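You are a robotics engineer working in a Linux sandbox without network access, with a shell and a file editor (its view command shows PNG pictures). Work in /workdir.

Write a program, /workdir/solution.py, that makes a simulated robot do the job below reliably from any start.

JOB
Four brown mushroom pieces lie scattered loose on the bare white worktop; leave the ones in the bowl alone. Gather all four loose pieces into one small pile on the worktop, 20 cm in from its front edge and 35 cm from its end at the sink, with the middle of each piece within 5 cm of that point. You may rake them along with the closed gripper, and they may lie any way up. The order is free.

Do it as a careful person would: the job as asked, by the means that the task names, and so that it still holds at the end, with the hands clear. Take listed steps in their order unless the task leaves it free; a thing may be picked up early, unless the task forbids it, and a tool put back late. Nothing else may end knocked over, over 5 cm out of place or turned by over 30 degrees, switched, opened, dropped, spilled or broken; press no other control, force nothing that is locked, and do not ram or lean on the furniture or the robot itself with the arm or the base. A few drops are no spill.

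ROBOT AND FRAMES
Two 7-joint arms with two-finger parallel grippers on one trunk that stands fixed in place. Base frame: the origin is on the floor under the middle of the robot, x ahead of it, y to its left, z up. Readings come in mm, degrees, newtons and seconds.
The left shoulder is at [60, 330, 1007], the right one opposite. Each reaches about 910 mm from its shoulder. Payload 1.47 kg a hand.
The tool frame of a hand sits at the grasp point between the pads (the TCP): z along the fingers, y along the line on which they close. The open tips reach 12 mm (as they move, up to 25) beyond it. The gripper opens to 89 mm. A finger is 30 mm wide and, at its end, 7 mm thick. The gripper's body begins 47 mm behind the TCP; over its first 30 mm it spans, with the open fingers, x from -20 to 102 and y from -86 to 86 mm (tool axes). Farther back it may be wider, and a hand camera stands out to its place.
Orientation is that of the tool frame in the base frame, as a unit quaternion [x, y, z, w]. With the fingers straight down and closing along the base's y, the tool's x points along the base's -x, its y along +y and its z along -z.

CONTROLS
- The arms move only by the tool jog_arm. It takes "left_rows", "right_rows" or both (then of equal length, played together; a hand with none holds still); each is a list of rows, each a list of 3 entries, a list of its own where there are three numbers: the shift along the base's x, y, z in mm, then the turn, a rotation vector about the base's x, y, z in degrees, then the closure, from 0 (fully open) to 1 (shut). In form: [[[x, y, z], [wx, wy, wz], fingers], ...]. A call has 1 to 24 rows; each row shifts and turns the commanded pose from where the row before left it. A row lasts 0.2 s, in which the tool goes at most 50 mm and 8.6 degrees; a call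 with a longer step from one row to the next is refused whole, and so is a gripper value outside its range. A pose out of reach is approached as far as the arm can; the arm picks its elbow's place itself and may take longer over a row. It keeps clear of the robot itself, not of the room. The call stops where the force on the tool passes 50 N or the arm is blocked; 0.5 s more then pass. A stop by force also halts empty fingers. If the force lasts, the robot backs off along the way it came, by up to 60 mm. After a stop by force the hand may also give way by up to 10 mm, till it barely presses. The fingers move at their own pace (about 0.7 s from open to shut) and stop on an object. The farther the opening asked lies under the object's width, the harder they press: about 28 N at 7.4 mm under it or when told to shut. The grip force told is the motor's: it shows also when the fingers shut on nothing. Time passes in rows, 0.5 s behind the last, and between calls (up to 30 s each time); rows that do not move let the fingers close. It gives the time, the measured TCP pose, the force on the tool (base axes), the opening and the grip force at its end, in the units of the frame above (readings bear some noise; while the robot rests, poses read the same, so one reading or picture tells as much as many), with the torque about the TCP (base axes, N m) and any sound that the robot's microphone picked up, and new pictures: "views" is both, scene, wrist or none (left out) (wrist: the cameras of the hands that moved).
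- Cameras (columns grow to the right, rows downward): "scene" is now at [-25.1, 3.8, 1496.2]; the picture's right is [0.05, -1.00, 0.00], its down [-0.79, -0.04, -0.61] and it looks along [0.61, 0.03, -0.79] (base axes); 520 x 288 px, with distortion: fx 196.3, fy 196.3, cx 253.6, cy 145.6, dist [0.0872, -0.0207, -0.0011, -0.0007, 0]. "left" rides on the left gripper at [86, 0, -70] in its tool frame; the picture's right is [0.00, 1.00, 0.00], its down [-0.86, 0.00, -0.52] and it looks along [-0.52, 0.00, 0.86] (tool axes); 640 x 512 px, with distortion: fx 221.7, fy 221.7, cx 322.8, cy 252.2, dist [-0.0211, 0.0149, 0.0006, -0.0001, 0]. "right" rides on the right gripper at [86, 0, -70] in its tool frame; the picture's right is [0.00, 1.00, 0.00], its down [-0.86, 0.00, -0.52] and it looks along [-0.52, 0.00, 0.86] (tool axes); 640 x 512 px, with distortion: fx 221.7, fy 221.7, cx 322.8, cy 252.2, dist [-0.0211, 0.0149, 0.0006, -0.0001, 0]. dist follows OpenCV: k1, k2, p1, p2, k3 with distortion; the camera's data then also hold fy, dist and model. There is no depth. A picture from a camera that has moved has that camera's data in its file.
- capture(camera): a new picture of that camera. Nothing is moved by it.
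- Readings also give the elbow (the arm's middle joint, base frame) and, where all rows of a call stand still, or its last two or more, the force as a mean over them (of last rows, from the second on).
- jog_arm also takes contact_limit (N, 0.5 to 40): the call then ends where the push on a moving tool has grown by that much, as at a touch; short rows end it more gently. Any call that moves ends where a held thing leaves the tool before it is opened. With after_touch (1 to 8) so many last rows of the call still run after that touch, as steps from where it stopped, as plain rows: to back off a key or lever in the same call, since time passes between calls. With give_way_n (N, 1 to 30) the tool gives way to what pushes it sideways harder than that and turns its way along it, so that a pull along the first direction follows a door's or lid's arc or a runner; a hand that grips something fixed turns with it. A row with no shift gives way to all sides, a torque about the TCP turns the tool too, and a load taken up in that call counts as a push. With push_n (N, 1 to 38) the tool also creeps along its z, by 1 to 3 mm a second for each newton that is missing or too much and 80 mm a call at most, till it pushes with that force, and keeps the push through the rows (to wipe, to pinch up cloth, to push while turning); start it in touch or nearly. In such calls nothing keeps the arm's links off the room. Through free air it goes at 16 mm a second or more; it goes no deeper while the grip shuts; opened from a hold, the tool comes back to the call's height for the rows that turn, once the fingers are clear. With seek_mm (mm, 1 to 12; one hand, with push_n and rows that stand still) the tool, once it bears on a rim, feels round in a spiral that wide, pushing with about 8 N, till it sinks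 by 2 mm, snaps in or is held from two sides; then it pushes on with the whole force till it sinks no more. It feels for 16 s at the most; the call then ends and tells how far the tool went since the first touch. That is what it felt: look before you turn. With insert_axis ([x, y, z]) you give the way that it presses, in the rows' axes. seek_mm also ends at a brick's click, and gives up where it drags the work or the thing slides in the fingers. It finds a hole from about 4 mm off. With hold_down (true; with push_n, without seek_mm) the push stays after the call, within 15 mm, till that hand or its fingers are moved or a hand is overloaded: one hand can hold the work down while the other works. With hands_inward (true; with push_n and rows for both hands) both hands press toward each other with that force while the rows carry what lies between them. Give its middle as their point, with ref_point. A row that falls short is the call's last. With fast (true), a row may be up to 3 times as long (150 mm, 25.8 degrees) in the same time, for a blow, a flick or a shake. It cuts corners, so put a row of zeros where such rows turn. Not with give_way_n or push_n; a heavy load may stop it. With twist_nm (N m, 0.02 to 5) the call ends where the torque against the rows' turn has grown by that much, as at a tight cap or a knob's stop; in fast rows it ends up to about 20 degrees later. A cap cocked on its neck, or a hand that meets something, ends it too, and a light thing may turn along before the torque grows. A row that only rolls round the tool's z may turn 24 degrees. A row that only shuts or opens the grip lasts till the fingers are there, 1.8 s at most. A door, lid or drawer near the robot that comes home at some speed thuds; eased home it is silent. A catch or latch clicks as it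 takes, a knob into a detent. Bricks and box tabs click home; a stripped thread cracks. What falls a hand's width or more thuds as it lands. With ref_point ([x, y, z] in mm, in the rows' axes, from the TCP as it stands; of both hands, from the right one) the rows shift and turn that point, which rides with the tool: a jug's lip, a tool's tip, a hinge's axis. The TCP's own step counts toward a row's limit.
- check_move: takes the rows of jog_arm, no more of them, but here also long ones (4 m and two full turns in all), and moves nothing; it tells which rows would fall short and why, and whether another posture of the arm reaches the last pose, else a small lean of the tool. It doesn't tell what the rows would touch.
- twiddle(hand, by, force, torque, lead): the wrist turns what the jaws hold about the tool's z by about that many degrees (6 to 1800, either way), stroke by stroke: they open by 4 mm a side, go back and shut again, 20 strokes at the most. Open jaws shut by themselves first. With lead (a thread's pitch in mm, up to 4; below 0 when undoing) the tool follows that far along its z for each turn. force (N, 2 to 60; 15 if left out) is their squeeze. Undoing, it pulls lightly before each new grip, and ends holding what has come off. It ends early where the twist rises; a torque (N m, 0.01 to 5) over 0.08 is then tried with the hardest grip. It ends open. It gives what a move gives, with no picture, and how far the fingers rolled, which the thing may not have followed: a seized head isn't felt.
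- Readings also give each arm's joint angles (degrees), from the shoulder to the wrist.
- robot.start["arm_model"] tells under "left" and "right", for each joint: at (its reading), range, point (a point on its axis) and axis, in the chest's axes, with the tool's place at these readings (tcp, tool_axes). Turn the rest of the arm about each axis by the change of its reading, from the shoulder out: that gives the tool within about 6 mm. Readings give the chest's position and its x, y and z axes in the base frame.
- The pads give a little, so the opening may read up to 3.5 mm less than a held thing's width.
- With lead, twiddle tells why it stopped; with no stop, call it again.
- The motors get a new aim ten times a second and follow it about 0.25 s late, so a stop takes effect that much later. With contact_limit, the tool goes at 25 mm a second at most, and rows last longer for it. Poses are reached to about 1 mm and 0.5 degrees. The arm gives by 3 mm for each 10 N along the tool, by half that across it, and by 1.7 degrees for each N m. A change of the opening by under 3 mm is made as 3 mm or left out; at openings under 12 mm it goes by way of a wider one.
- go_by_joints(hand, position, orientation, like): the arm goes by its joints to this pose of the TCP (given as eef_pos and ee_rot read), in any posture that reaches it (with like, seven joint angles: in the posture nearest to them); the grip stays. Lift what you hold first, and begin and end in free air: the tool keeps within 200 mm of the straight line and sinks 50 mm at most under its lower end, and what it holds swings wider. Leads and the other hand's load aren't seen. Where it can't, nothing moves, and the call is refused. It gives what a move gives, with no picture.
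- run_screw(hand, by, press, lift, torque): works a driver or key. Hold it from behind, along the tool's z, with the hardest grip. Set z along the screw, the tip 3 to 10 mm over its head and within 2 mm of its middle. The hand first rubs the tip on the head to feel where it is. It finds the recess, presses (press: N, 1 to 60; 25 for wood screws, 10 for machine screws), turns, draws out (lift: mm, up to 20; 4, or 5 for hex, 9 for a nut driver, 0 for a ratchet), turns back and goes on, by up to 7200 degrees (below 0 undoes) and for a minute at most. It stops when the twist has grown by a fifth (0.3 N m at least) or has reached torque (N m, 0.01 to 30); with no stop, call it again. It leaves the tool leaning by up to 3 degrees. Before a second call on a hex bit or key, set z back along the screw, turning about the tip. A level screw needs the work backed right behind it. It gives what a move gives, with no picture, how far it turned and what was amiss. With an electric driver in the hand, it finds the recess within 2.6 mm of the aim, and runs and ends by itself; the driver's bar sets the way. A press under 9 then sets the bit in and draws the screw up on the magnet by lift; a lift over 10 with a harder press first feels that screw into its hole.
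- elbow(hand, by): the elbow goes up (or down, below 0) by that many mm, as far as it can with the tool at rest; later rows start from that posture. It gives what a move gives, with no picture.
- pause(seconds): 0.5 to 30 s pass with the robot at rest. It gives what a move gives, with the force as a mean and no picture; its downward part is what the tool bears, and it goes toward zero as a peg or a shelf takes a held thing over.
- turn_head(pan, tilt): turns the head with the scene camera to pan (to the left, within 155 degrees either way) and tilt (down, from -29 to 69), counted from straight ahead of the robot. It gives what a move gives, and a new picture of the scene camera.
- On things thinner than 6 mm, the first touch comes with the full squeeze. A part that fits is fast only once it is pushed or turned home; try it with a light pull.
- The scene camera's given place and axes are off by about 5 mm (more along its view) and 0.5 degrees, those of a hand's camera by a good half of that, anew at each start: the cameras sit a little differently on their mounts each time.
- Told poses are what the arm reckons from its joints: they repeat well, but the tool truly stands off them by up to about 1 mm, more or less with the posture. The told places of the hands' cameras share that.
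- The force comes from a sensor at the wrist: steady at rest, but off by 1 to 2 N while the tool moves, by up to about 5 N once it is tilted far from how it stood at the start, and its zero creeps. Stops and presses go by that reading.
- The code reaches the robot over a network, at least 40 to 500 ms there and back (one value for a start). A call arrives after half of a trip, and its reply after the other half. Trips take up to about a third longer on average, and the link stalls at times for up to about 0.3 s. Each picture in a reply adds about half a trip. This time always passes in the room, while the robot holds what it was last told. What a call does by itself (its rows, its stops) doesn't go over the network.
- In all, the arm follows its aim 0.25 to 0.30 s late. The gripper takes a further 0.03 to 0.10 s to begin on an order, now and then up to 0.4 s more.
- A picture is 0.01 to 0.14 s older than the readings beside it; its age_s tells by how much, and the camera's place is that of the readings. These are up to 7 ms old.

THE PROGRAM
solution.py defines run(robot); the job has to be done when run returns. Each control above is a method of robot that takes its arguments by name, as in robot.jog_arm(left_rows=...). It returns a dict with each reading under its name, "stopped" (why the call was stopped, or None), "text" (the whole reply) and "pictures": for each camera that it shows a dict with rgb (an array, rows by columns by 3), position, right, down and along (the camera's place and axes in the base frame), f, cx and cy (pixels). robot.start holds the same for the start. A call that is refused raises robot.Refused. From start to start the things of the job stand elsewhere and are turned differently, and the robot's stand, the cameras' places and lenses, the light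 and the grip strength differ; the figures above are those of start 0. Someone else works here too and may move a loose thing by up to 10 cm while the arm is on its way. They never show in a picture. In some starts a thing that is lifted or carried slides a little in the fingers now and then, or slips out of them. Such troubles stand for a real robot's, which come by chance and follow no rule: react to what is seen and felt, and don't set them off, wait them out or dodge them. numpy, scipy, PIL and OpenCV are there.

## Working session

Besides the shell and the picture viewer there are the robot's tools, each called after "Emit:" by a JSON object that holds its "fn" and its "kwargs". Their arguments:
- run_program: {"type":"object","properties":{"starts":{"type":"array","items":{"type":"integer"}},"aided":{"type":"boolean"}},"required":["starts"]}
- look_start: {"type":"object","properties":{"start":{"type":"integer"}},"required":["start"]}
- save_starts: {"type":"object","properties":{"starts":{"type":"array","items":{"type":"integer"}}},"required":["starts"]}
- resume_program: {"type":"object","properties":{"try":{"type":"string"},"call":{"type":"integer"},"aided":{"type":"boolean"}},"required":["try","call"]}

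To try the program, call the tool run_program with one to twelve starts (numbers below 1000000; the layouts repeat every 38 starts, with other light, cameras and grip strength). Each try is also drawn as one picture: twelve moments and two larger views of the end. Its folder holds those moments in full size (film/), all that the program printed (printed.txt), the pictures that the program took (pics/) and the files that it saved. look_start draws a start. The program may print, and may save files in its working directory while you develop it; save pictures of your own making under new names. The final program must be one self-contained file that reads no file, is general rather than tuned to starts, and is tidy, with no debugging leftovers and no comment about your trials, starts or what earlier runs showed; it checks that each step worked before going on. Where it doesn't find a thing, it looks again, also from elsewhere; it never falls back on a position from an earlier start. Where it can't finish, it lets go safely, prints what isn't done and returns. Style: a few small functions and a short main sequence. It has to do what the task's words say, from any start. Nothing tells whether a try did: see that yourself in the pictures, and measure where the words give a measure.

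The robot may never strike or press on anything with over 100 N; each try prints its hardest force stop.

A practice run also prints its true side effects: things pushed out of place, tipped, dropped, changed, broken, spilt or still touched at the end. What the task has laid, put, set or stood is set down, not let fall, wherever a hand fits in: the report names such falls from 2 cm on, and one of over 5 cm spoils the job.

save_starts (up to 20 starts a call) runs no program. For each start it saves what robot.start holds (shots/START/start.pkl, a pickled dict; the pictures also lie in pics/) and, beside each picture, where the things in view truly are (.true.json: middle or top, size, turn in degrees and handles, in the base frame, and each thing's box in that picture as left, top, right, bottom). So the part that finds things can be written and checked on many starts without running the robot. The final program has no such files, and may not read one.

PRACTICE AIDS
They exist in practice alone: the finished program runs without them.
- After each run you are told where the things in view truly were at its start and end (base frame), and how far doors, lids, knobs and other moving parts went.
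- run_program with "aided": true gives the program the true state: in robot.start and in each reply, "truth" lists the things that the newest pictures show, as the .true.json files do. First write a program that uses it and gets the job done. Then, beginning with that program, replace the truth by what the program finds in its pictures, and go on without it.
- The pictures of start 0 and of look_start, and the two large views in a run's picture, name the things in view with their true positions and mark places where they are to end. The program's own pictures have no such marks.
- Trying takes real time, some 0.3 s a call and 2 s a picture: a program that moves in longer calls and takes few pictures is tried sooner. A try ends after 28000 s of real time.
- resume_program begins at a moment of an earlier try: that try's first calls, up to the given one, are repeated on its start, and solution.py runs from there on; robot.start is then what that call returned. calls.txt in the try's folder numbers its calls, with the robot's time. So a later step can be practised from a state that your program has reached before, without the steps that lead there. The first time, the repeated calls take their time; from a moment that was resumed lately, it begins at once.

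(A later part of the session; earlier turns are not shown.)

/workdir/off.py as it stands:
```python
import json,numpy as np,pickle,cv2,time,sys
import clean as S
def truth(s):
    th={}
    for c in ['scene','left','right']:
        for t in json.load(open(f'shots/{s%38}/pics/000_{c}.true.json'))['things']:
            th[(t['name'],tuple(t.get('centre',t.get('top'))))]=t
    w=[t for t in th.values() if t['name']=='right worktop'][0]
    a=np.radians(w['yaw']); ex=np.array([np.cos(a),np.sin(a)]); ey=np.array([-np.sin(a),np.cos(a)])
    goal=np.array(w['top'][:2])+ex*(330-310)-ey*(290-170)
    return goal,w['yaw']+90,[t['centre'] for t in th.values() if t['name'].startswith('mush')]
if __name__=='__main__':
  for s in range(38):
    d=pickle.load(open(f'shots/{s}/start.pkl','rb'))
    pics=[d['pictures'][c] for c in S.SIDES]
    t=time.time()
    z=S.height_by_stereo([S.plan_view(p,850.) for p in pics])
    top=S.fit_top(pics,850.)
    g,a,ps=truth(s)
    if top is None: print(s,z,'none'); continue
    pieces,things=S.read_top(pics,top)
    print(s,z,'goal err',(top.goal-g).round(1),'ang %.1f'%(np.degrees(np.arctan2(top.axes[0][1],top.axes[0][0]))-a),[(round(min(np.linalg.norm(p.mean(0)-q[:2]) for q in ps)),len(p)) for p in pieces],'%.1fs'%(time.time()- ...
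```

Emit:
{"fn": "run_program", "kwargs": {"starts": [1023,2050,3077,4104,5093,6121,7190,8221,9213,10240,11229,12333]}}

```text
start 1023: the program ran to its end; ended at 203 s after 137 calls; force stops 0; side effects: none; picture: runs/014_start1023/film.png
truly, at the start (base frame, mm): mushroom piece middle [494.0, 243.0, 856.0], turned -18.0 degrees; right worktop top [710.0, 111.0, 850.0], turned -83.0 degrees; mushroom piece middle [520.0, -68.0, 856.0], turned 93.0 degrees; mushroom piece middle [666.0, 174.0, 856.0], turned -109.0 degrees; mushroom piece middle [687.0, -41.0, 855.0], turned -32.0 degrees; trivet middle [688.0, 340.0, 859.0], turned -83.0 degrees
truly, at the end (base frame, mm): mushroom piece middle [585.0, 93.0, 856.0], turned 48.0 degrees; right worktop top [710.0, 111.0, 850.0], turned -83.0 degrees; mushroom piece middle [582.0, 64.0, 856.0], turned 117.0 degrees; mushroom piece middle [604.0, 89.0, 856.0], turned -142.0 degrees; mushroom piece middle [607.0, 66.0, 855.0], turned -90.0 degrees; trivet middle [688.0, 340.0, 859.0], turned -83.0 degrees
truly, parts that move: right food cupboard door turns from 0 (shut) to 108 (open) degrees: 0 at the start, 0 to 0 on the way, 0 at the end; right ring key slides from 0 (shut) to 2 (open) mm: -0 at the start, -0 to -0 on the way, -0 at the end; left food cupboard door turns from 0 (shut) to 108 (open) degrees: 0 at the start, 0 to 0 on the way, 0 at the end
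Done: the four pieces lie in one pile at the goal.

start 2050: the program ran to its end; ended at 279 s after 157 calls; force stops 0; side effects: none; picture: runs/014_start2050/film.png
truly, at the start (base frame, mm): mushroom piece middle [486.0, 109.0, 856.0], turned -69.0 degrees; right worktop top [664.0, -84.0, 850.0], turned -96.0 degrees; mushroom piece middle [442.0, -208.0, 856.0], turned 110.0 degrees; mushroom piece middle [653.0, 25.0, 856.0], turned 134.0 degrees; mushroom piece middle [595.0, -215.0, 855.0], turned -113.0 degrees; trivet middle [694.0, 144.0, 859.0], turned -96.0 degrees
truly, at the end (base frame, mm): mushroom piece middle [533.0, -91.0, 856.0], turned -31.0 degrees; right worktop top [664.0, -84.0, 850.0], turned -96.0 degrees; mushroom piece middle [522.0, -109.0, 856.0], turned 110.0 degrees; mushroom piece middle [544.0, -77.0, 856.0], turned 43.0 degrees; mushroom piece middle [550.0, -115.0, 855.0], turned -98.0 degrees; trivet middle [694.0, 144.0, 859.0], turned -96.0 degrees
truly, parts that move: right food cupboard door turns from 0 (shut) to 108 (open) degrees: 0 at the start, 0 to 0 on the way, 0 at the end; left food cupboard door turns from 0 (shut) to 108 (open) degrees: 0 at the start, 0 to 0 on the way, 0 at the end; right ring key slides from 0 (shut) to 2 (open) mm: -0 at the start, -0 to -0 on the way, -0 at the end
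Done: the four pieces lie in one pile at the goal.

start 3077: the program ran to its end; ended at 216 s after 145 calls; force stops 0; side effects: none; picture: runs/014_start3077/film.png
truly, at the start (base frame, mm): mushroom piece middle [504.0, 108.0, 856.0], turned -33.0 degrees; right worktop top [690.0, -6.0, 850.0], turned -89.0 degrees; mushroom piece middle [510.0, -120.0, 856.0], turned -39.0 degrees; mushroom piece middle [661.0, 90.0, 856.0], turned -88.0 degrees; mushroom piece middle [663.0, -148.0, 855.0], turned 137.0 degrees; trivet middle [693.0, 224.0, 859.0], turned -89.0 degrees
truly, at the end (base frame, mm): mushroom piece middle [563.0, -26.0, 856.0], turned -15.0 degrees; right worktop top [690.0, -6.0, 850.0], turned -89.0 degrees; mushroom piece middle [560.0, -43.0, 856.0], turned -44.0 degrees; mushroom piece middle [575.0, -12.0, 856.0], turned -72.0 degrees; mushroom piece middle [586.0, -42.0, 855.0], turned 135.0 degrees; trivet middle [693.0, 224.0, 859.0], turned -89.0 degrees
truly, parts that move: right food cupboard door turns from 0 (shut) to 108 (open) degrees: 0 at the start, 0 to 0 on the way, 0 at the end; left food cupboard door turns from 0 (shut) to 108 (open) degrees: 0 at the start, 0 to 0 on the way, 0 at the end
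Done: the four pieces lie in one pile at the goal.

start 4104: the program ran to its end; ended at 199 s after 145 calls; force stops 0; side effects: none; picture: runs/014_start4104/film.png
truly, at the start (base frame, mm): mushroom piece middle [502.0, 121.0, 856.0], turned -16.0 degrees; right worktop top [719.0, 37.0, 850.0], turned -85.0 degrees; mushroom piece middle [528.0, -121.0, 856.0], turned 46.0 degrees; mushroom piece middle [735.0, 126.0, 856.0], turned 27.0 degrees; mushroom piece middle [723.0, -124.0, 855.0], turned -85.0 degrees
truly, at the end (base frame, mm): mushroom piece middle [594.0, 23.0, 856.0], turned 53.0 degrees; right worktop top [719.0, 37.0, 850.0], turned -85.0 degrees; mushroom piece middle [596.0, -3.0, 856.0], turned 75.0 degrees; mushroom piece middle [622.0, 12.0, 856.0], turned 21.0 degrees; mushroom piece middle [615.0, -11.0, 855.0], turned -96.0 degrees; trivet middle [703.0, 267.0, 859.0], turned -85.0 degrees
truly, parts that move: right food cupboard door turns from 0 (shut) to 108 (open) degrees: 0 at the start, 0 to 0 on the way, 0 at the end; left food cupboard door turns from 0 (shut) to 108 (open) degrees: 0 at the start, 0 to 0 on the way, 0 at the end; right ring key slides from 0 (shut) to 2 (open) mm: -0 at the start, -0 to -0 on the way, -0 at the end
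Done: the four pieces lie in one pile at the goal.

start 5093: the program ran to its end; ended at 229 s after 158 calls; force stops 0; side effects: none; picture: runs/014_start5093/film.png
truly, at the start (base frame, mm): mushroom piece middle [486.0, 194.0, 856.0], turned 47.0 degrees; right worktop top [695.0, 111.0, 850.0], turned -83.0 degrees; mushroom piece middle [495.0, -59.0, 856.0], turned 159.0 degrees; mushroom piece middle [684.0, 146.0, 856.0], turned -158.0 degrees; mushroom piece middle [715.0, -57.0, 855.0], turned -2.0 degrees; trivet middle [672.0, 340.0, 859.0], turned -83.0 degrees
truly, at the end (base frame, mm): mushroom piece middle [569.0, 91.0, 856.0], turned 49.0 degrees; right worktop top [695.0, 111.0, 850.0], turned -83.0 degrees; mushroom piece middle [573.0, 62.0, 856.0], turned 112.0 degrees; mushroom piece middle [591.0, 92.0, 856.0], turned -162.0 degrees; mushroom piece middle [594.0, 71.0, 855.0], turned -53.0 degrees; trivet middle [672.0, 340.0, 859.0], turned -83.0 degrees
truly, parts that move: right food cupboard door turns from 0 (shut) to 108 (open) degrees: 0 at the start, 0 to 0 on the way, 0 at the end; left food cupboard door turns from 0 (shut) to 108 (open) degrees: 0 at the start, 0 to 0 on the way, 0 at the end
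Done: the four pieces lie in one pile at the goal.

start 6121: the program ran to its end; ended at 247 s after 149 calls; force stops 0; side effects: none; picture: runs/014_start6121/film.png
truly, at the start (base frame, mm): mushroom piece middle [473.0, 186.0, 856.0], turned 134.0 degrees; right worktop top [675.0, 10.0, 850.0], turned -87.0 degrees; mushroom piece middle [500.0, -154.0, 856.0], turned 27.0 degrees; mushroom piece middle [630.0, 102.0, 856.0], turned -71.0 degrees; mushroom piece middle [683.0, -169.0, 855.0], turned -37.0 degrees; trivet middle [669.0, 240.0, 859.0], turned -87.0 degrees
truly, at the end (base frame, mm): mushroom piece middle [545.0, -1.0, 856.0], turned -169.0 degrees; right worktop top [675.0, 10.0, 850.0], turned -87.0 degrees; mushroom piece middle [546.0, -30.0, 856.0], turned -27.0 degrees; mushroom piece middle [572.0, -5.0, 856.0], turned -23.0 degrees; mushroom piece middle [570.0, -26.0, 855.0], turned -88.0 degrees; trivet middle [669.0, 240.0, 859.0], turned -87.0 degrees
truly, parts that move: left food cupboard door turns from 0 (shut) to 108 (open) degrees: 0 at the start, 0 to 0 on the way, 0 at the end; right food cupboard door turns from 0 (shut) to 108 (open) degrees: 0 at the start, 0 to 0 on the way, 0 at the end; right ring key slides from 0 (shut) to 2 (open) mm: -0 at the start, -0 to -0 on the way, -0 at the end
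Done: the four pieces lie in one pile at the goal.

start 7190: the program ran to its end; ended at 248 s after 169 calls; force stops 0; side effects: none; picture: runs/014_start7190/film.png
truly, at the start (base frame, mm): mushroom piece middle [449.0, 153.0, 856.0], turned 51.0 degrees; right worktop top [625.0, -38.0, 850.0], turned -97.0 degrees; mushroom piece middle [391.0, -197.0, 856.0], turned -179.0 degrees; mushroom piece middle [650.0, 69.0, 856.0], turned -94.0 degrees; mushroom piece middle [615.0, -203.0, 855.0], turned -138.0 degrees; trivet middle [656.0, 190.0, 859.0], turned -97.0 degrees
truly, at the end (base frame, mm): mushroom piece middle [494.0, -34.0, 856.0], turned -25.0 degrees; right worktop top [625.0, -38.0, 850.0], turned -97.0 degrees; mushroom piece middle [490.0, -53.0, 856.0], turned 176.0 degrees; mushroom piece middle [517.0, -31.0, 856.0], turned -36.0 degrees; mushroom piece middle [518.0, -52.0, 855.0], turned -171.0 degrees; trivet middle [656.0, 190.0, 859.0], turned -97.0 degrees
truly, parts that move: right food cupboard door turns from 0 (shut) to 108 (open) degrees: 0 at the start, 0 to 0 on the way, 0 at the end; right ring key slides from 0 (shut) to 2 (open) mm: -0 at the start, -0 to -0 on the way, -0 at the end; left food cupboard door turns from 0 (shut) to 108 (open) degrees: 0 at the start, 0 to 0 on the way, 0 at the end
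Done: the four pieces lie in one pile at the goal.

start 8221: the program ran to its end; ended at 254 s after 167 calls; force stops 0; side effects: none; picture: runs/014_start8221/film.png
truly, at the start (base frame, mm): mushroom piece middle [446.0, 226.0, 856.0], turned 156.0 degrees; right worktop top [669.0, 98.0, 850.0], turned -84.0 degrees; mushroom piece middle [490.0, -120.0, 856.0], turned -114.0 degrees; mushroom piece middle [610.0, 199.0, 856.0], turned 23.0 degrees; mushroom piece middle [660.0, -82.0, 855.0], turned 45.0 degrees; trivet middle [649.0, 328.0, 859.0], turned -84.0 degrees
truly, at the end (base frame, mm): mushroom piece middle [537.0, 63.0, 856.0], turned -175.0 degrees; right worktop top [669.0, 98.0, 850.0], turned -84.0 degrees; mushroom piece middle [533.0, 45.0, 856.0], turned -174.0 degrees; mushroom piece middle [550.0, 81.0, 856.0], turned 3.0 degrees; mushroom piece middle [559.0, 52.0, 855.0], turned 46.0 degrees; trivet middle [649.0, 328.0, 859.0], turned -84.0 degrees
truly, parts that move: right food cupboard door turns from 0 (shut) to 108 (open) degrees: 0 at the start, 0 to 0 on the way, 0 at the end; left food cupboard door turns from 0 (shut) to 108 (open) degrees: 0 at the start, 0 to 0 on the way, 0 at the end; right ring key slides from 0 (shut) to 2 (open) mm: -0 at the start, -0 to -0 on the way, -0 at the end
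Done: the four pieces lie in one pile at the goal.

start 9213: the program ran to its end; ended at 187 s after 143 calls; force stops 0; side effects: none; picture: runs/014_start9213/film.png
truly, at the start (base frame, mm): mushroom piece middle [446.0, 169.0, 856.0], turned -11.0 degrees; right worktop top [641.0, 75.0, 850.0], turned -85.0 degrees; mushroom piece middle [479.0, -124.0, 856.0], turned -78.0 degrees; mushroom piece middle [609.0, 155.0, 856.0], turned 121.0 degrees; mushroom piece middle [640.0, -126.0, 855.0], turned -107.0 degrees; trivet middle [624.0, 305.0, 859.0], turned -85.0 degrees
truly, at the end (base frame, mm): mushroom piece middle [515.0, 63.0, 856.0], turned 47.0 degrees; right worktop top [641.0, 75.0, 850.0], turned -85.0 degrees; mushroom piece middle [510.0, 36.0, 856.0], turned -21.0 degrees; mushroom piece middle [533.0, 58.0, 856.0], turned 138.0 degrees; mushroom piece middle [534.0, 34.0, 855.0], turned -93.0 degrees; trivet middle [624.0, 305.0, 859.0], turned -85.0 degrees
truly, parts that move: right food cupboard door turns from 0 (shut) to 108 (open) degrees: 0 at the start, 0 to 0 on the way, 0 at the end; left food cupboard door turns from 0 (shut) to 108 (open) degrees: 0 at the start, 0 to 0 on the way, 0 at the end
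Done: the four pieces lie in one pile at the goal.

start 10240: the program ran to its end; ended at 193 s after 147 calls; force stops 0; side effects: none; picture: runs/014_start10240/film.png
truly, at the start (base frame, mm): mushroom piece middle [505.0, 176.0, 856.0], turned 137.0 degrees; right worktop top [711.0, 41.0, 850.0], turned -86.0 degrees; mushroom piece middle [527.0, -144.0, 856.0], turned -86.0 degrees; mushroom piece middle [686.0, 107.0, 856.0], turned 139.0 degrees; mushroom piece middle [704.0, -142.0, 855.0], turned -17.0 degrees; trivet middle [699.0, 271.0, 859.0], turned -86.0 degrees
truly, at the end (base frame, mm): mushroom piece middle [585.0, 28.0, 856.0], turned -150.0 degrees; right worktop top [711.0, 41.0, 850.0], turned -86.0 degrees; mushroom piece middle [583.0, 1.0, 856.0], turned -30.0 degrees; mushroom piece middle [609.0, 27.0, 856.0], turned 130.0 degrees; mushroom piece middle [608.0, 4.0, 855.0], turned -92.0 degrees; trivet middle [699.0, 271.0, 859.0], turned -86.0 degrees
truly, parts that move: right food cupboard door turns from 0 (shut) to 108 (open) degrees: 0 at the start, 0 to 0 on the way, 0 at the end; right ring key slides from 0 (shut) to 2 (open) mm: -0 at the start, -0 to -0 on the way, -0 at the end; left food cupboard door turns from 0 (shut) to 108 (open) degrees: 0 at the start, 0 to 0 on the way, 0 at the end
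Done: the four pieces lie in one pile at the goal.

start 11229: the program ran to its end; ended at 198 s after 147 calls; force stops 0; side effects: none; picture: runs/014_start11229/film.png
truly, at the start (base frame, mm): mushroom piece middle [451.0, 101.0, 856.0], turned -92.0 degrees; right worktop top [645.0, -35.0, 850.0], turned -92.0 degrees; mushroom piece middle [436.0, -167.0, 856.0], turned 76.0 degrees; mushroom piece middle [612.0, 62.0, 856.0], turned 69.0 degrees; mushroom piece middle [592.0, -197.0, 855.0], turned 15.0 degrees; trivet middle [659.0, 194.0, 859.0], turned -92.0 degrees
truly, at the end (base frame, mm): mushroom piece middle [510.0, -38.0, 856.0], turned 175.0 degrees; right worktop top [645.0, -35.0, 850.0], turned -92.0 degrees; mushroom piece middle [508.0, -59.0, 856.0], turned 105.0 degrees; mushroom piece middle [536.0, -35.0, 856.0], turned 180.0 degrees; mushroom piece middle [532.0, -63.0, 855.0], turned 27.0 degrees; trivet middle [659.0, 194.0, 859.0], turned -92.0 degrees
truly, parts that move: right food cupboard door turns from 0 (shut) to 108 (open) degrees: 0 at the start, 0 to 0 on the way, 0 at the end; left food cupboard door turns from 0 (shut) to 108 (open) degrees: 0 at the start, 0 to 0 on the way, 0 at the end; right ring key slides from 0 (shut) to 2 (open) mm: -0 at the start, -0 to -0 on the way, -0 at the end
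Done: the four pieces lie in one pile at the goal.

start 12333: the program ran to its end; ended at 226 s after 133 calls; force stops 0; side effects: none; picture: runs/014_start12333/film.png
truly, at the start (base frame, mm): mushroom piece middle [426.0, 100.0, 856.0], turned 153.0 degrees; right worktop top [636.0, 25.0, 850.0], turned -86.0 degrees; mushroom piece middle [460.0, -161.0, 856.0], turned 60.0 degrees; mushroom piece middle [601.0, 47.0, 856.0], turned 17.0 degrees; mushroom piece middle [645.0, -120.0, 855.0], turned 104.0 degrees; trivet middle [623.0, 255.0, 859.0], turned -86.0 degrees; glass pot lid middle [827.0, 280.0, 874.0], turned -86.0 degrees; serving bowl middle [840.0, 51.0, 892.0], turned -86.0 degrees; right ring key middle [585.0, 583.0, 856.0], slid to -0.0 (shut 0.0, open 2.0)
truly, at the end (base frame, mm): mushroom piece middle [506.0, 16.0, 856.0], turned -127.0 degrees; right worktop top [636.0, 25.0, 850.0], turned -86.0 degrees; mushroom piece middle [507.0, -9.0, 856.0], turned 69.0 degrees; mushroom piece middle [530.0, 16.0, 856.0], turned 5.0 degrees; mushroom piece middle [527.0, -9.0, 855.0], turned 119.0 degrees; trivet middle [623.0, 255.0, 859.0], turned -86.0 degrees
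truly, parts that move: right ring key slides from 0 (shut) to 2 (open) mm: -0 at the start, -0 to -0 on the way, -0 at the end; right food cupboard door turns from 0 (shut) to 108 (open) degrees: 0 at the start, 0 to 0 on the way, 0 at the end; left food cupboard door turns from 0 (shut) to 108 (open) degrees: 0 at the start, 0 to 0 on the way, 0 at the end
Done: the four pieces lie in one pile at the goal.
```

```bash
cd /workdir && cmp solution.py clean.py && echo same; cat score.py; python score.py <<'EOF'
1023 585 93 582 64 604 89 607 66
2050 533 -91 522 -109 544 -77 550 -115
3077 563 -26 560 -43 575 -12 586 -42
4104 594 23 596 -3 622 12 615 -11
5093 569 91 573 62 591 92 594 71
6121 545 -1 546 -30 572 -5 570 -26
7190 494 -34 490 -53 517 -31 518 -52
8221 537 63 533 45 550 81 559 52
9213 515 63 510 36 533 58 534 34
10240 585 28 583 1 609 27 608 4
11229 510 -38 508 -59 536 -35 532 -63
12333 506 16 507 -9 530 16 527 -9
EOF
ls runs | tail -14; ls runs/014_start1023
```

```text
same
import sys,re,numpy as np
from off import truth
for l in sys.stdin:
    if not l.strip(): continue
    v=list(map(float,l.split())); s=int(v[0]); g=truth(s)[0]
    d=np.linalg.norm(np.reshape(v[1:],(4,2))-g,axis=1); print(s,g.round(),d.round(),'OK' if d.max()<50 else 'FAIL')
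1023 [593.  77.] [18. 17. 16. 17.] OK
2050 [543. -91.] [10. 27. 14. 25.] OK
3077 [570. -28.] [ 8. 18. 17. 21.] OK
4104 [601.   7.] [18. 11. 21. 22.] OK
5093 [578.  77.] [17. 15. 20. 17.] OK
6121 [556. -16.] [19. 17. 19. 17.] OK
7190 [503. -43.] [13. 17. 18. 17.] OK
8221 [552.  66.] [15. 28. 16. 15.] OK
9213 [523.  45.] [20. 16. 17. 15.] OK
10240 [593.  13.] [17. 15. 22. 18.] OK
11229 [524. -51.] [19. 18. 20. 14.] OK
12333 [518.  -3.] [23. 12. 23. 11.] OK
013_start71
013_start72
014_start1023
014_start10240
014_start11229
014_start12333
014_start2050
014_start3077
014_start4104
014_start5093
014_start6121
014_start7190
014_start8221
014_start9213
calls.txt
film
film.png
pics
printed.txt
solution.py
```

```bash
cd /workdir && cat solution.py
```

```text
"""Rake the four loose mushroom pieces into one small pile with the shut gripper.

The hand cameras find the worktop's corner and the pieces. Each piece is then pushed
to the goal with the narrow side of the shut pads, camera first, so that it stays in view.
Lengths are in mm, angles in degrees, places in the robot's base frame.
"""
from collections import namedtuple

import cv2
import numpy as np
from scipy import ndimage
from scipy.spatial import cKDTree
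from scipy.spatial.transform import Rotation

# The job.
PIECES = 4
FROM_FRONT, FROM_END = 200.0, 350.0
PILE_RADIUS = 44.0        # the whole of every piece has to end this near the goal
WORK_AREA = (470, 750)    # depth and length of worktop searched, from its corner
FREE_DEPTH = 390.0        # farther in than this, crockery may stand in the hand's way
PIECE_LENGTH, HALF_HEIGHT = 36.0, 6.0

# The robot. PADS and BODY are corners of the shut gripper, in tool axes.
SIDES = {"left": 1, "right": -1}
SHOULDER = np.array([60.0, 330.0, 1007.0])
WRIST_BACK, WRIST_ASIDE, WRIST_REACH = 247.0, 76.0, 635.0
TIP_LENGTH, CAMERA_TO_PADS = 25.0, 108.0
PADS = np.array([[x, y, z] for x, z in ((15, 20), (10, 25), (-10, 25), (-15, 20))
                 for y in (-6, 6)], float)
BODY = np.array([[x, side * y, -47] for x, y in ((102, 25), (20, 50), (-20, 50))
                 for side in (-1, 1)], float)
DOWN = Rotation.from_quat([0, 1, 0, 0])
UP = np.array([0.0, 0.0, 1.0])

# The way of working.
AHEAD = np.array([550.0, 0.0, 850.0])   # looked at till the goal is known
LOOKOUTS = [(-80, 220, 300), (-30, 150, 250), (-130, 280, 330)]
APPROACH = 100.0          # length of the guarded way down, along the fingers
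GAP = 10.0                # between the pads and a piece as they come down
SKIM = 2.0                # between the pads and the worktop during a push
BODY_ROOM = 25.0          # between the gripper's body and the worktop
STEP = 16.0               # of a push between two looks
BACK_OFF = 7.0            # after each step
STOP_SHORT = 24.0         # of the goal, for the pads
MOST_STROKES = 24

# The plan view on which all pictures are laid out.
CELL = 2.0
GRID = np.stack(np.meshgrid(np.arange(120, 1000, CELL), np.arange(-650, 650, CELL),
                            indexing="ij"), axis=-1)

View = namedtuple("View", "eye z light brown seen")
Top = namedtuple("Top", "corner axes z goal")
Stroke = namedtuple("Stroke", "hand rot way start end centre")


class GiveUp(Exception):
    """The job cannot be carried on."""


def unit(degrees):
    return np.array([np.cos(np.radians(degrees)), np.sin(np.radians(degrees))])


def across(way):
    return np.array([-way[1], way[0]])


def distance(points, point):
    return np.linalg.norm(points - point, axis=-1)


# ---------------------------------------------------------------- seeing

def plan_view(pic, z):
    """Lay a hand camera's picture out on the level plane at height z."""
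    eye = np.asarray(pic["position"])
    rays = np.dstack([GRID, np.full(GRID.shape[:2], z)]) - eye
    depth = np.maximum(rays @ pic["along"], 1e-3)
    x, y = (np.clip(rays @ pic[axis] / depth, -2, 2) for axis in ("right", "down"))
    k1, k2, p1, p2, k3 = pic["dist"]
    r2 = x * x + y * y
    bend = 1 + r2 * (k1 + r2 * (k2 + r2 * k3))
    u = pic["cx"] + pic["f"] * (x * bend + 2 * p1 * x * y + p2 * (r2 + 2 * x * x))
    v = pic["cy"] + pic["fy"] * (y * bend + 2 * p2 * x * y + p1 * (r2 + 2 * y * y))

    rgb = cv2.GaussianBlur(pic["rgb"].astype(np.float32), (0, 0), 0.9)
    grey = rgb.mean(axis=2)
    rgb /= np.median(rgb[grey >= np.percentile(grey, 75)], axis=0)
    rgb = cv2.remap(rgb, u.astype(np.float32), v.astype(np.float32), cv2.INTER_LINEAR)
    inside = (u > 1) & (u < grey.shape[1] - 2) & (v > 1) & (v < grey.shape[0] - 2)
    gripper = (y > 0.56) | ((y > 0.04) & (np.abs(x) < 0.11 + 0.4 * y))
    red, blue = rgb[..., 0], rgb[..., 2]
    return View(eye, z, rgb.mean(axis=2), inside * (red - blue) / (red + blue + 0.2),
                inside & ~gripper)


def brown_cells(view):
    """Mark the small brown patches that have white around them."""
    found = np.zeros(view.seen.shape, bool)
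    labels, _ = ndimage.label((view.brown > 0.07) & (view.light < 0.8))
    for label in np.unique(labels[(view.brown > 0.11) & (labels > 0)]):
        patch = labels == label
        if not 60 < patch.sum() * CELL ** 2 < 4000:
            continue
        near, far = (ndimage.binary_dilation(patch, iterations=n) for n in (3, 8))
        ring = view.light[far & ~near & view.seen & (labels == 0)]
        if ring.size and np.mean(ring > 0.45) > 0.5:
            found |= patch
    return ndimage.binary_fill_holes(found | ndimage.binary_closing(found))


def piece_cells(view):
    """The brown patches with their dark, glossy parts, which show no colour from afar."""
    dark = view.seen & (view.light < 0.65 * ndimage.grey_closing(view.light, 25))
    return ndimage.binary_fill_holes(
        ndimage.binary_dilation(brown_cells(view), iterations=6, mask=dark))


def patches(cells):
    labels, count = ndimage.label(cells, np.ones((3, 3)))
    return [GRID[labels == label] for label in range(1, count + 1)]


def height_by_stereo(views):
    """The worktop's height, from where both cameras' rays to the pieces meet."""
    spots = [np.array([p.mean(axis=0) for p in patches(brown_cells(v))]) for v in views]
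    if not all(len(s) for s in spots):
        return None

    def agreement(z):
        one, other = (v.eye[:2] + (s - v.eye[:2]) * (z - v.eye[2]) / (v.z - v.eye[2])
                      for v, s in zip(views, spots))
        return np.exp(-(distance(one[:, None], other) / 15) ** 2).sum()

    z = max(views[0].z + np.arange(-120, 120), key=agreement)
    return z - HALF_HEIGHT if agreement(z) > 1.2 else None


def brightness_steps(views):
    """Places where the brightness changes, and its slope there."""
    places, slopes = [], []
    for view in views:
        slope = np.dstack(np.gradient(ndimage.gaussian_filter(view.light, 1)))
        keep = ndimage.binary_erosion(view.seen, iterations=4) & (distance(slope, 0) > 0.015)
        places.append(GRID[keep])
        slopes.append(slope[keep])
    return np.vstack(places), np.vstack(slopes)


def strongest_edge(places, slopes, normal):
    """Strength and offset of the best straight dark-to-white edge with this normal."""
    rise = slopes @ normal
    weight = rise * (rise > 0.9 * distance(slopes, 0))
    bins = np.arange(-1200.5, 1201)
    votes = ndimage.gaussian_filter1d(np.histogram(places @ normal, bins, weights=weight)[0], 2)
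    return votes.max(), bins[votes.argmax()] + 0.5


def fit_top(pics, z):
    """Find the front edge, the end at the sink (to the right) and from them the goal."""
    places, slopes = brightness_steps([plan_view(pic, z) for pic in pics])
    (front_strength, front), angle = max((strongest_edge(places, slopes, unit(a)), a)
                                         for a in np.arange(-25, 25, 0.2))
    axes = np.array([unit(angle), unit(angle + 90)])
    strip = np.abs(places @ axes[0] - front - 80) < 70
    end_strength, end = strongest_edge(places[strip], slopes[strip], axes[1])
    if front_strength < 3 or end_strength < 0.6:
        return None
    corner = np.array([front, end]) @ axes
    return Top(corner, axes, z, corner + np.array([FROM_FRONT, FROM_END]) @ axes)


def on_top(top, places):
    """How far these places lie from the worktop's front edge and from its end."""
    return (places - top.corner) @ top.axes.T


def in_work_area(top, places):
    local = on_top(top, places)
    return np.all((local > 0) & (local < WORK_AREA), axis=-1)


def best_seen_pieces(views):
    """The pieces' cells in several views, each heap from the camera that sees it best."""
    masks = [piece_cells(view) for view in views]
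    heaps, count = ndimage.label(ndimage.binary_dilation(np.any(masks, axis=0), iterations=3))
    cells = np.zeros(heaps.shape, bool)
    for heap in (heaps == label for label in range(1, count + 1)):
        ranks = [(not mask[heap].any(), not view.seen[heap].all(),
                  distance(GRID[heap].mean(axis=0), view.eye[:2]))
                 for view, mask in zip(views, masks)]
        cells |= heap & masks[ranks.index(min(ranks))]
    return cells


def read_top(pics, top):
    """The patches of mushroom on the worktop, and the places that other things take up."""
    views = [plan_view(pic, top.z + HALF_HEIGHT) for pic in pics]
    cells = best_seen_pieces(views)
    seen = np.any([v.seen for v in views], axis=0)
    white = np.any([v.seen & (v.light > 0.5) for v in views], axis=0)
    inner = ndimage.binary_erosion(in_work_area(top, GRID), iterations=6)
    dark = seen & ~white & inner & ~ndimage.binary_dilation(cells, iterations=3)
    return [p for p in patches(cells) if in_work_area(top, p.mean(axis=0))], GRID[dark]


def sideways_error(pic):
    """How far a hand camera sits right of its told place, judged by the shut pads."""
    row, column = int(pic["cy"] + 0.16 * pic["fy"]), int(pic["cx"]) - 24
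    profile = pic["rgb"][row:row + 6, column:column + 49].mean(axis=(0, 2))
    dark = np.flatnonzero(profile < (profile.min() + profile.max()) / 2)
    on_white = profile[[0, -1]].min() > 2 * profile.min()
    if not (on_white and 20 <= len(dark) <= 30 and np.ptp(dark) < 30):
        return None
    return (pic["cx"] - column - dark.mean()) / pic["f"] * CAMERA_TO_PADS


# ---------------------------------------------------------------- moving

class Arms:
    """Moves the hands, fingers shut, and keeps the newest readings."""

    def __init__(self, robot):
        self.robot, self.now = robot, robot.start
        self.camera_error = {}

    def pose(self, hand):
        return (np.array(self.now[hand + "_eef_pos"]),
                Rotation.from_quat(self.now[hand + "_ee_rot"]))

    def rows(self, hand, points, rot, step, turn_step=8.0):
        here, now = self.pose(hand)
        turn, rows = (rot * now.inv()).as_rotvec(degrees=True), []
        for point in points:
            count = int(max(distance(point, here) / step, distance(turn, 0) / turn_step)) + 1
            rows += [[((point - here) / count).tolist(), (turn / count).tolist(), 1.0]] * count
            here, turn = point, np.zeros(3)
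        return rows

    def can_reach(self, hand, points, rot):
        rows = self.rows(hand, points, rot, np.inf, np.inf)
        return "every row is in reach" in self.robot.check_move(**{hand + "_rows": rows})["text"]

    def move(self, hand, points, rot, step=40.0, **options):
        """Take the TCP through the points; tell whether it got there unstopped."""
        rows = self.rows(hand, points, rot, step)
        for first in range(0, len(rows), 24):
            self.now = self.robot.jog_arm(**{hand + "_rows": rows[first:first + 24]},
                                          views="none", **options)
            if self.now["stopped"]:
                return False
        return distance(self.pose(hand)[0], points[-1]) < 5

    def withdraw(self, hand, top_z):
        """Draw a hand that is near the worktop back along its fingers."""
        here, rot = self.pose(hand)
        axis = rot.apply(UP)
        length = APPROACH + (here[2] - top_z) / axis[2] + TIP_LENGTH
        if length > 10:
            self.move(hand, [here - length * axis], rot, step=20)

    def picture(self, hand):
        pic = dict(self.robot.capture(camera=hand)["pictures"][hand])
        if self.camera_error.get(hand) is None:
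            self.camera_error[hand] = sideways_error(pic)
        pic["position"] = pic["position"] + (self.camera_error[hand] or 0) * pic["right"]
        return pic


def tcp_for(stroke, place, z):
    """The TCP that puts the pads' leading side at this place, their tip at height z."""
    pads, side = stroke.rot.apply(PADS), across(stroke.way)
    nose = (pads[:, :2] @ stroke.way).max() * stroke.way + (pads[:2, :2] @ side).mean() * side
    return np.append(place - nose, z - pads[:, 2].min())


def drawn_back(tcp, rot, length=APPROACH):
    return tcp - length * rot.apply(UP)


def look(arms, centre, lookout):
    """Hold both hands high over the worktop and return their cameras' pictures."""
    for hand, side in SIDES.items():
        spot = centre + np.array(lookout) * (1, side, 1)
        if distance(arms.pose(hand)[0], spot) > 5:
            arms.move(hand, [spot], DOWN)
            if arms.now["stopped"]:
                raise GiveUp(f"the {hand} hand was stopped on its way to look")
    return [arms.picture(hand) for hand in SIDES]


def touch_down(arms, hand, tcp, rot, doubt):
    """Lower the tips lightly on to the worktop, due at this TCP; return the height error."""
    slow_from = drawn_back(tcp, rot, doubt + 2 * HALF_HEIGHT)
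    if arms.move(hand, [slow_from], rot, step=4.5, contact_limit=3):
        arms.move(hand, [drawn_back(tcp, rot, -doubt)], rot, step=1.2, contact_limit=3)
    return arms.pose(hand)[0][2] - tcp[2]


def feel_height(arms, top, taken):
    """Touch a bare spot near the goal and return the worktop's height there."""
    spots = [top.goal + np.array([-back, along]) @ top.axes
             for back in (40, 90, 140) for along in (0, -50, 50)]
    spot = max(spots, key=lambda s: distance(taken, s).min())
    hand = "left" if spot[1] > 0 else "right"
    tcp = np.append(spot, top.z + TIP_LENGTH)
    if not arms.move(hand, [drawn_back(tcp, DOWN)], DOWN):
        return None
    error = touch_down(arms, hand, tcp, DOWN, doubt=20)
    arms.withdraw(hand, top.z)
    return top.z + error if abs(error) < 19 else None


def find_top(arms):
    """Locate the worktop and the goal on it, from other lookouts if need be."""
    for lookout in LOOKOUTS:
        pics = look(arms, AHEAD, lookout)
        z = height_by_stereo([plan_view(pic, AHEAD[2]) for pic in pics])
        top = z and fit_top(pics, z)
        if not top:
            continue
        pieces, things = read_top(pics, top)
        z = pieces and feel_height(arms, top, np.vstack(pieces + [things]))
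        top = z and fit_top(pics, z)
        if top:
            return top
    raise GiveUp("the worktop's edges and height were not found")


def astray(pieces, top):
    return [patch for patch in pieces if distance(patch, top.goal).max() > PILE_RADIUS]


def survey(arms, top):
    """Look over the worktop, from one lookout after another till a piece is seen astray."""
    pics = []
    for lookout in LOOKOUTS:
        pics += look(arms, np.append(top.goal, top.z), lookout)
        pieces, things = read_top(pics, top)
        if astray(pieces, top):
            break
    return pieces, things


# ---------------------------------------------------------------- planning

def outer_piece(patch, goal):
    """Of a patch, which may be several pieces, the piece farthest from the goal."""
    return patch[distance(patch, patch[distance(patch, goal).argmax()]) < PIECE_LENGTH]


def wrist_distance(hand, tcp, rot):
    axis = rot.apply(UP)
    arm = tcp - WRIST_BACK * axis - SHOULDER * (1, SIDES[hand], 1)
    return np.hypot(arm @ axis, distance(np.cross(arm, axis), 0) - WRIST_ASIDE)


def holds(heading, place):
    """Ways to hold a hand camera first: upright, or leaning toward its shoulder."""
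    for hand, side in SIDES.items():
        yaw = (side * (heading - 180) + 15) % 360 - 15
        inward = SHOULDER[:2] * (1, side) - place
        axis = np.append(across(inward), 0) / distance(inward, 0)
        for lean in (0, 10, 20, 30, 40) if yaw <= 175 else ():
            yield hand, lean, (Rotation.from_rotvec(lean * axis, degrees=True)
                               * Rotation.from_euler("z", side * yaw, degrees=True) * DOWN)


def strain(stroke, top):
    """The cost of reaching far, now and for the next stroke; inf where the hand can't go."""
    tcps = [tcp_for(stroke, place, top.z) for place in (stroke.start, stroke.end)]
    stretch = max(wrist_distance(stroke.hand, point, stroke.rot)
                  for tcp in tcps for point in (tcp, drawn_back(tcp, stroke.rot)))
    body = np.vstack([tcp + stroke.rot.apply(BODY) for tcp in tcps])
    if stretch > WRIST_REACH or body[:, 2].min() < top.z + BODY_ROOM:
        return np.inf
    depths = np.array([on_top(top, body[:, :2])[:, 0].max(),
                       on_top(top, stroke.end)[0] + PIECE_LENGTH])
    return 0.3 * max(0, stretch - 560) + 3 * np.maximum(0, depths - FREE_DEPTH).sum()


def crowding(tree, start, way, length, half_width):
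    """How far, at the worst, things intrude on the margin round this rectangle."""
    points = [start + a * way + b * across(way)
              for a in np.linspace(0, length, int(abs(length) / 5) + 2)
              for b in np.linspace(-half_width, half_width, 7)]
    return max(0.0, 12 - tree.query(points)[0].min())


def strokes_for(piece, others, things, top):
    """Straight strokes, with costs, that bring a piece to the goal or out of a tight spot."""
    centre = piece.mean(axis=0)
    to_goal = top.goal - centre
    everything, fixed = cKDTree(np.vstack([others, things])), cKDTree(things)
    for turn in range(-100, 101, 10):
        heading = np.degrees(np.arctan2(to_goal[1], to_goal[0])) + turn
        way = unit(heading)
        rear = centre + way * ((piece - centre) @ way).min()
        start = rear - GAP * way
        end = rear + way * max(40, 0.7 * to_goal @ way) if turn else top.goal - STOP_SHORT * way
        if not in_work_area(top, end + PIECE_LENGTH * way):
            continue
        cost = (abs(turn) + 20 * bool(turn)
                + 12 * crowding(everything, start, way, -30, 10)
                + 4 * crowding(fixed, start, way, distance(end, start) + 20, 12))
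        for hand, lean, rot in holds(heading, start):
            stroke = Stroke(hand, rot, way, start, end, centre)
            yield cost + 0.03 * lean ** 2 + strain(stroke, top), stroke


def choose_stroke(arms, top, pieces, things, failed):
    """The easiest stroke that an arm can make for a piece astray, unlike any that failed."""
    options, cells = [], np.vstack(pieces)
    for patch in astray(pieces, top):
        piece = outer_piece(patch, top.goal)
        others = cells[cKDTree(piece).query(cells)[0] > 0]
        options += strokes_for(piece, others, things, top)
    options = [(cost, stroke) for cost, stroke in options if cost < np.inf
               and all(distance(stroke.start, other.start) > 8 for other in failed)]
    for _, stroke in sorted(options, key=lambda option: option[0])[:40]:
        first, last = (tcp_for(stroke, place, top.z) for place in (stroke.start, stroke.end))
        path = [drawn_back(first, stroke.rot), first, last, drawn_back(last, stroke.rot)]
        if arms.can_reach(stroke.hand, path, stroke.rot):
            return stroke
    raise GiveUp("no arm gets behind the pieces that are left")


# ---------------------------------------------------------------- raking

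def rear_of_piece(arms, top, stroke, expected):
    """Look closely: the place for the tips right behind the piece, None if it is gone."""
    cells = GRID[brown_cells(plan_view(arms.picture(stroke.hand), top.z + HALF_HEIGHT))]
    cells = cells[distance(cells, expected) < 26]
    if len(cells) * CELL ** 2 < 80:
        return None
    ahead, side = cells @ stroke.way, across(stroke.way)
    return ahead.min() * stroke.way + (cells[ahead < ahead.min() + 24] @ side).mean() * side


def push(arms, top, stroke, tips, z):
    """Push in short steps, backing off after each to see the piece and get behind it.

    Return whether the piece came along to the stroke's end.
    """
    way, side = stroke.way, across(stroke.way)
    while (stroke.end - tips) @ way > BACK_OFF + 2:
        rear = rear_of_piece(arms, top, stroke, tips + (BACK_OFF + PIECE_LENGTH / 3) * way)
        if rear is None:
            return False
        tips = tips + side * ((rear - tips) @ side)
        left = stroke.end - tips
        slant = np.clip(left @ side / max(left @ way, 30), -0.25, 0.25)
        front = tips + min(BACK_OFF + STEP, left @ way) * (way + slant * side)
        path = [tips, front, front - BACK_OFF * way]
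        if not arms.move(stroke.hand, [tcp_for(stroke, p, z) for p in path], stroke.rot,
                         step=10, contact_limit=3.5):
            return False
        tips = path[-1]
    return True


def rake(arms, top, stroke):
    """Make one stroke; return False if the hand was hindered or the piece stayed behind."""
    hand, rot = stroke.hand, stroke.rot
    if not arms.move(hand, [drawn_back(tcp_for(stroke, stroke.start, top.z), rot)], rot):
        return False
    rear = rear_of_piece(arms, top, stroke, stroke.centre)
    if rear is None or distance(rear - GAP * stroke.way, stroke.start) > 20:
        return False
    tips = rear - GAP * stroke.way
    error = touch_down(arms, hand, tcp_for(stroke, tips, top.z), rot, doubt=5)
    hindered, beyond_edge = error > 3, error < -3.5
    z = top.z + SKIM + (0 if beyond_edge else error)
    done = (not hindered and arms.move(hand, [tcp_for(stroke, tips, z)], rot)
            and push(arms, top, stroke, tips, z))
    arms.withdraw(hand, top.z)
    return done


def gather(arms, top):
    """Rake and look by turns till every piece is seen to lie in the pile."""
    pieces, things = survey(arms, top)
    full_area, failed = np.inf, []
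    for _ in range(MOST_STROKES):
        if len(pieces) == PIECES:
            full_area = min(full_area, sum(map(len, pieces)))
        if not astray(pieces, top):
            break
        stroke = choose_stroke(arms, top, pieces, things, failed)
        if not rake(arms, top, stroke):
            failed.append(stroke)
        pieces, things = survey(arms, top)
    if astray(pieces, top):
        raise GiveUp("some piece still lies outside the pile")
    if sum(map(len, pieces)) < 0.9 * full_area:
        raise GiveUp("not all four pieces could be seen in it")


def run(robot):
    arms = Arms(robot)
    try:
        gather(arms, find_top(arms))
        print("Done: the four pieces lie in one pile at the goal.")
    except (GiveUp, robot.Refused) as reason:
        print("The pile is not finished:", reason)
        for hand in SIDES:
            arms.withdraw(hand, AHEAD[2])
```

View /workdir/runs/014_start8221/film.png

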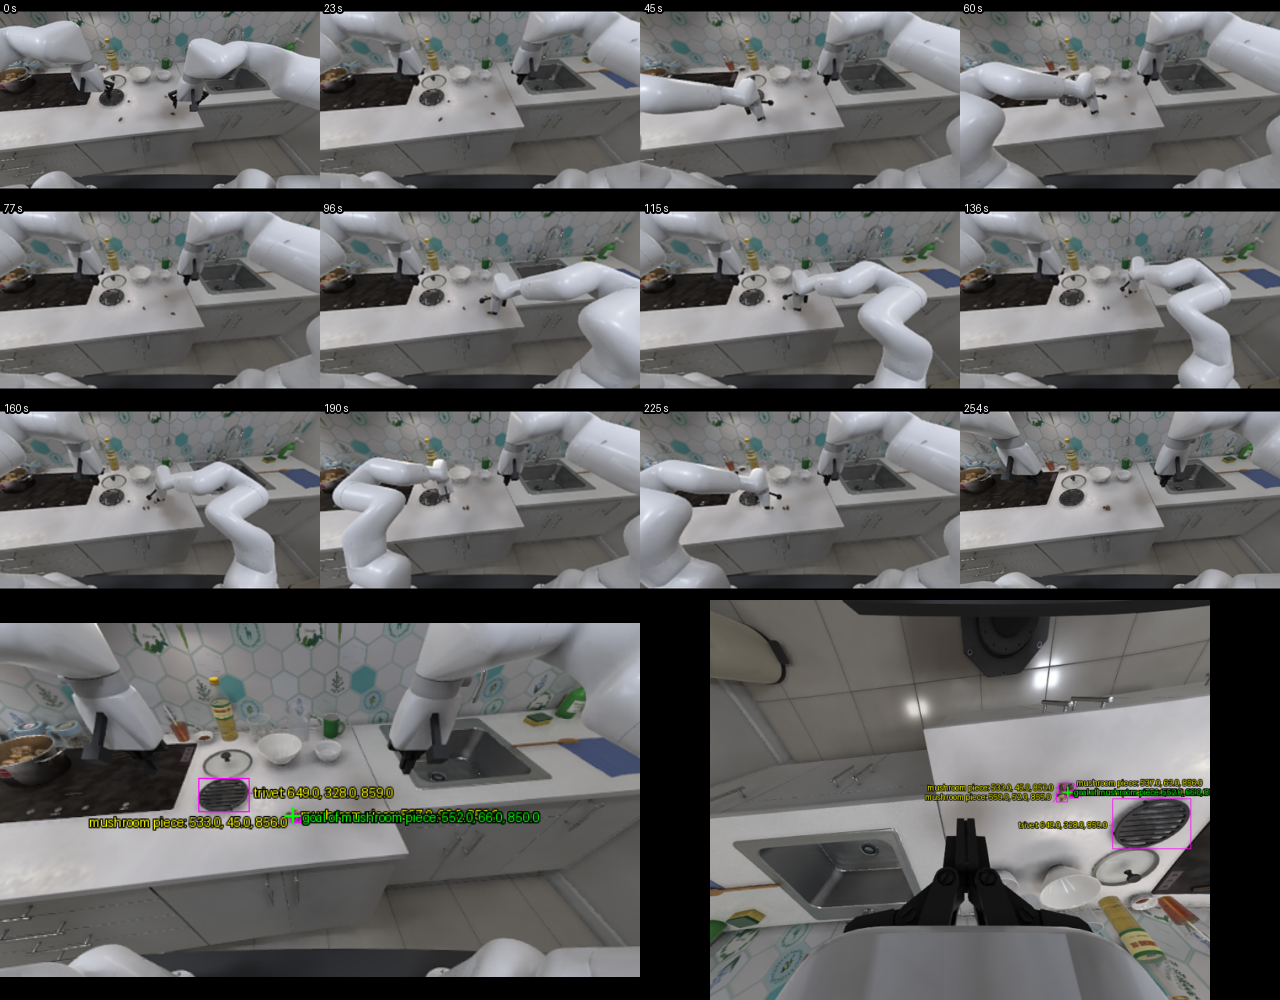

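```bash
cd /workdir && for d in runs/014_*; do cmp -s $d/solution.py solution.py && echo -n "same " ; echo "$d: $(cat $d/printed.txt)"; done; sed -n '/def truth/,/^def /p' off.py
```

```text
same runs/014_start1023: Done: the four pieces lie in one pile at the goal.
same runs/014_start10240: Done: the four pieces lie in one pile at the goal.
same runs/014_start11229: Done: the four pieces lie in one pile at the goal.
same runs/014_start12333: Done: the four pieces lie in one pile at the goal.
same runs/014_start2050: Done: the four pieces lie in one pile at the goal.
same runs/014_start3077: Done: the four pieces lie in one pile at the goal.
same runs/014_start4104: Done: the four pieces lie in one pile at the goal.
same runs/014_start5093: Done: the four pieces lie in one pile at the goal.
same runs/014_start6121: Done: the four pieces lie in one pile at the goal.
same runs/014_start7190: Done: the four pieces lie in one pile at the goal.
same runs/014_start8221: Done: the four pieces lie in one pile at the goal.
same runs/014_start9213: Done: the four pieces lie in one pile at the goal.
def truth(s):
    th={}
    for c in ['scene','left','right']:
        for t in json.load(open(f'shots/{s%38}/pics/000_{c}.true.json'))['things']:
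            th[(t['name'],tuple(t.get('centre',t.get('top'))))]=t
    w=[t for t in th.values() if t['name']=='right worktop'][0]
    a=np.radians(w['yaw']); ex=np.array([np.cos(a),np.sin(a)]); ey=np.array([-np.sin(a),np.cos(a)])
    goal=np.array(w['top'][:2])+ex*(330-310)-ey*(290-170)
    return goal,w['yaw']+90,[t['centre'] for t in th.values() if t['name'].startswith('mush')]
if __name__=='__main__':
  for s in range(38):
    d=pickle.load(open(f'shots/{s}/start.pkl','rb'))
    pics=[d['pictures'][c] for c in S.SIDES]
    t=time.time()
    z=S.height_by_stereo([S.plan_view(p,850.) for p in pics])
    top=S.fit_top(pics,850.)
    g,a,ps=truth(s)
    if top is None: print(s,z,'none'); continue
    pieces,things=S.read_top(pics,top)
    print(s,z,'goal err',(top.goal-g).round(1),'ang %.1f'%(np.degrees(np.arctan2(top.axes[0][1],top.axes[0][0]))-a),[(round(min(np.linalg.norm(p.mean(0)-q[:2]) for q in ps)),len(p)) for p in pieces],'%.1fs'%(time.time()-t))
```

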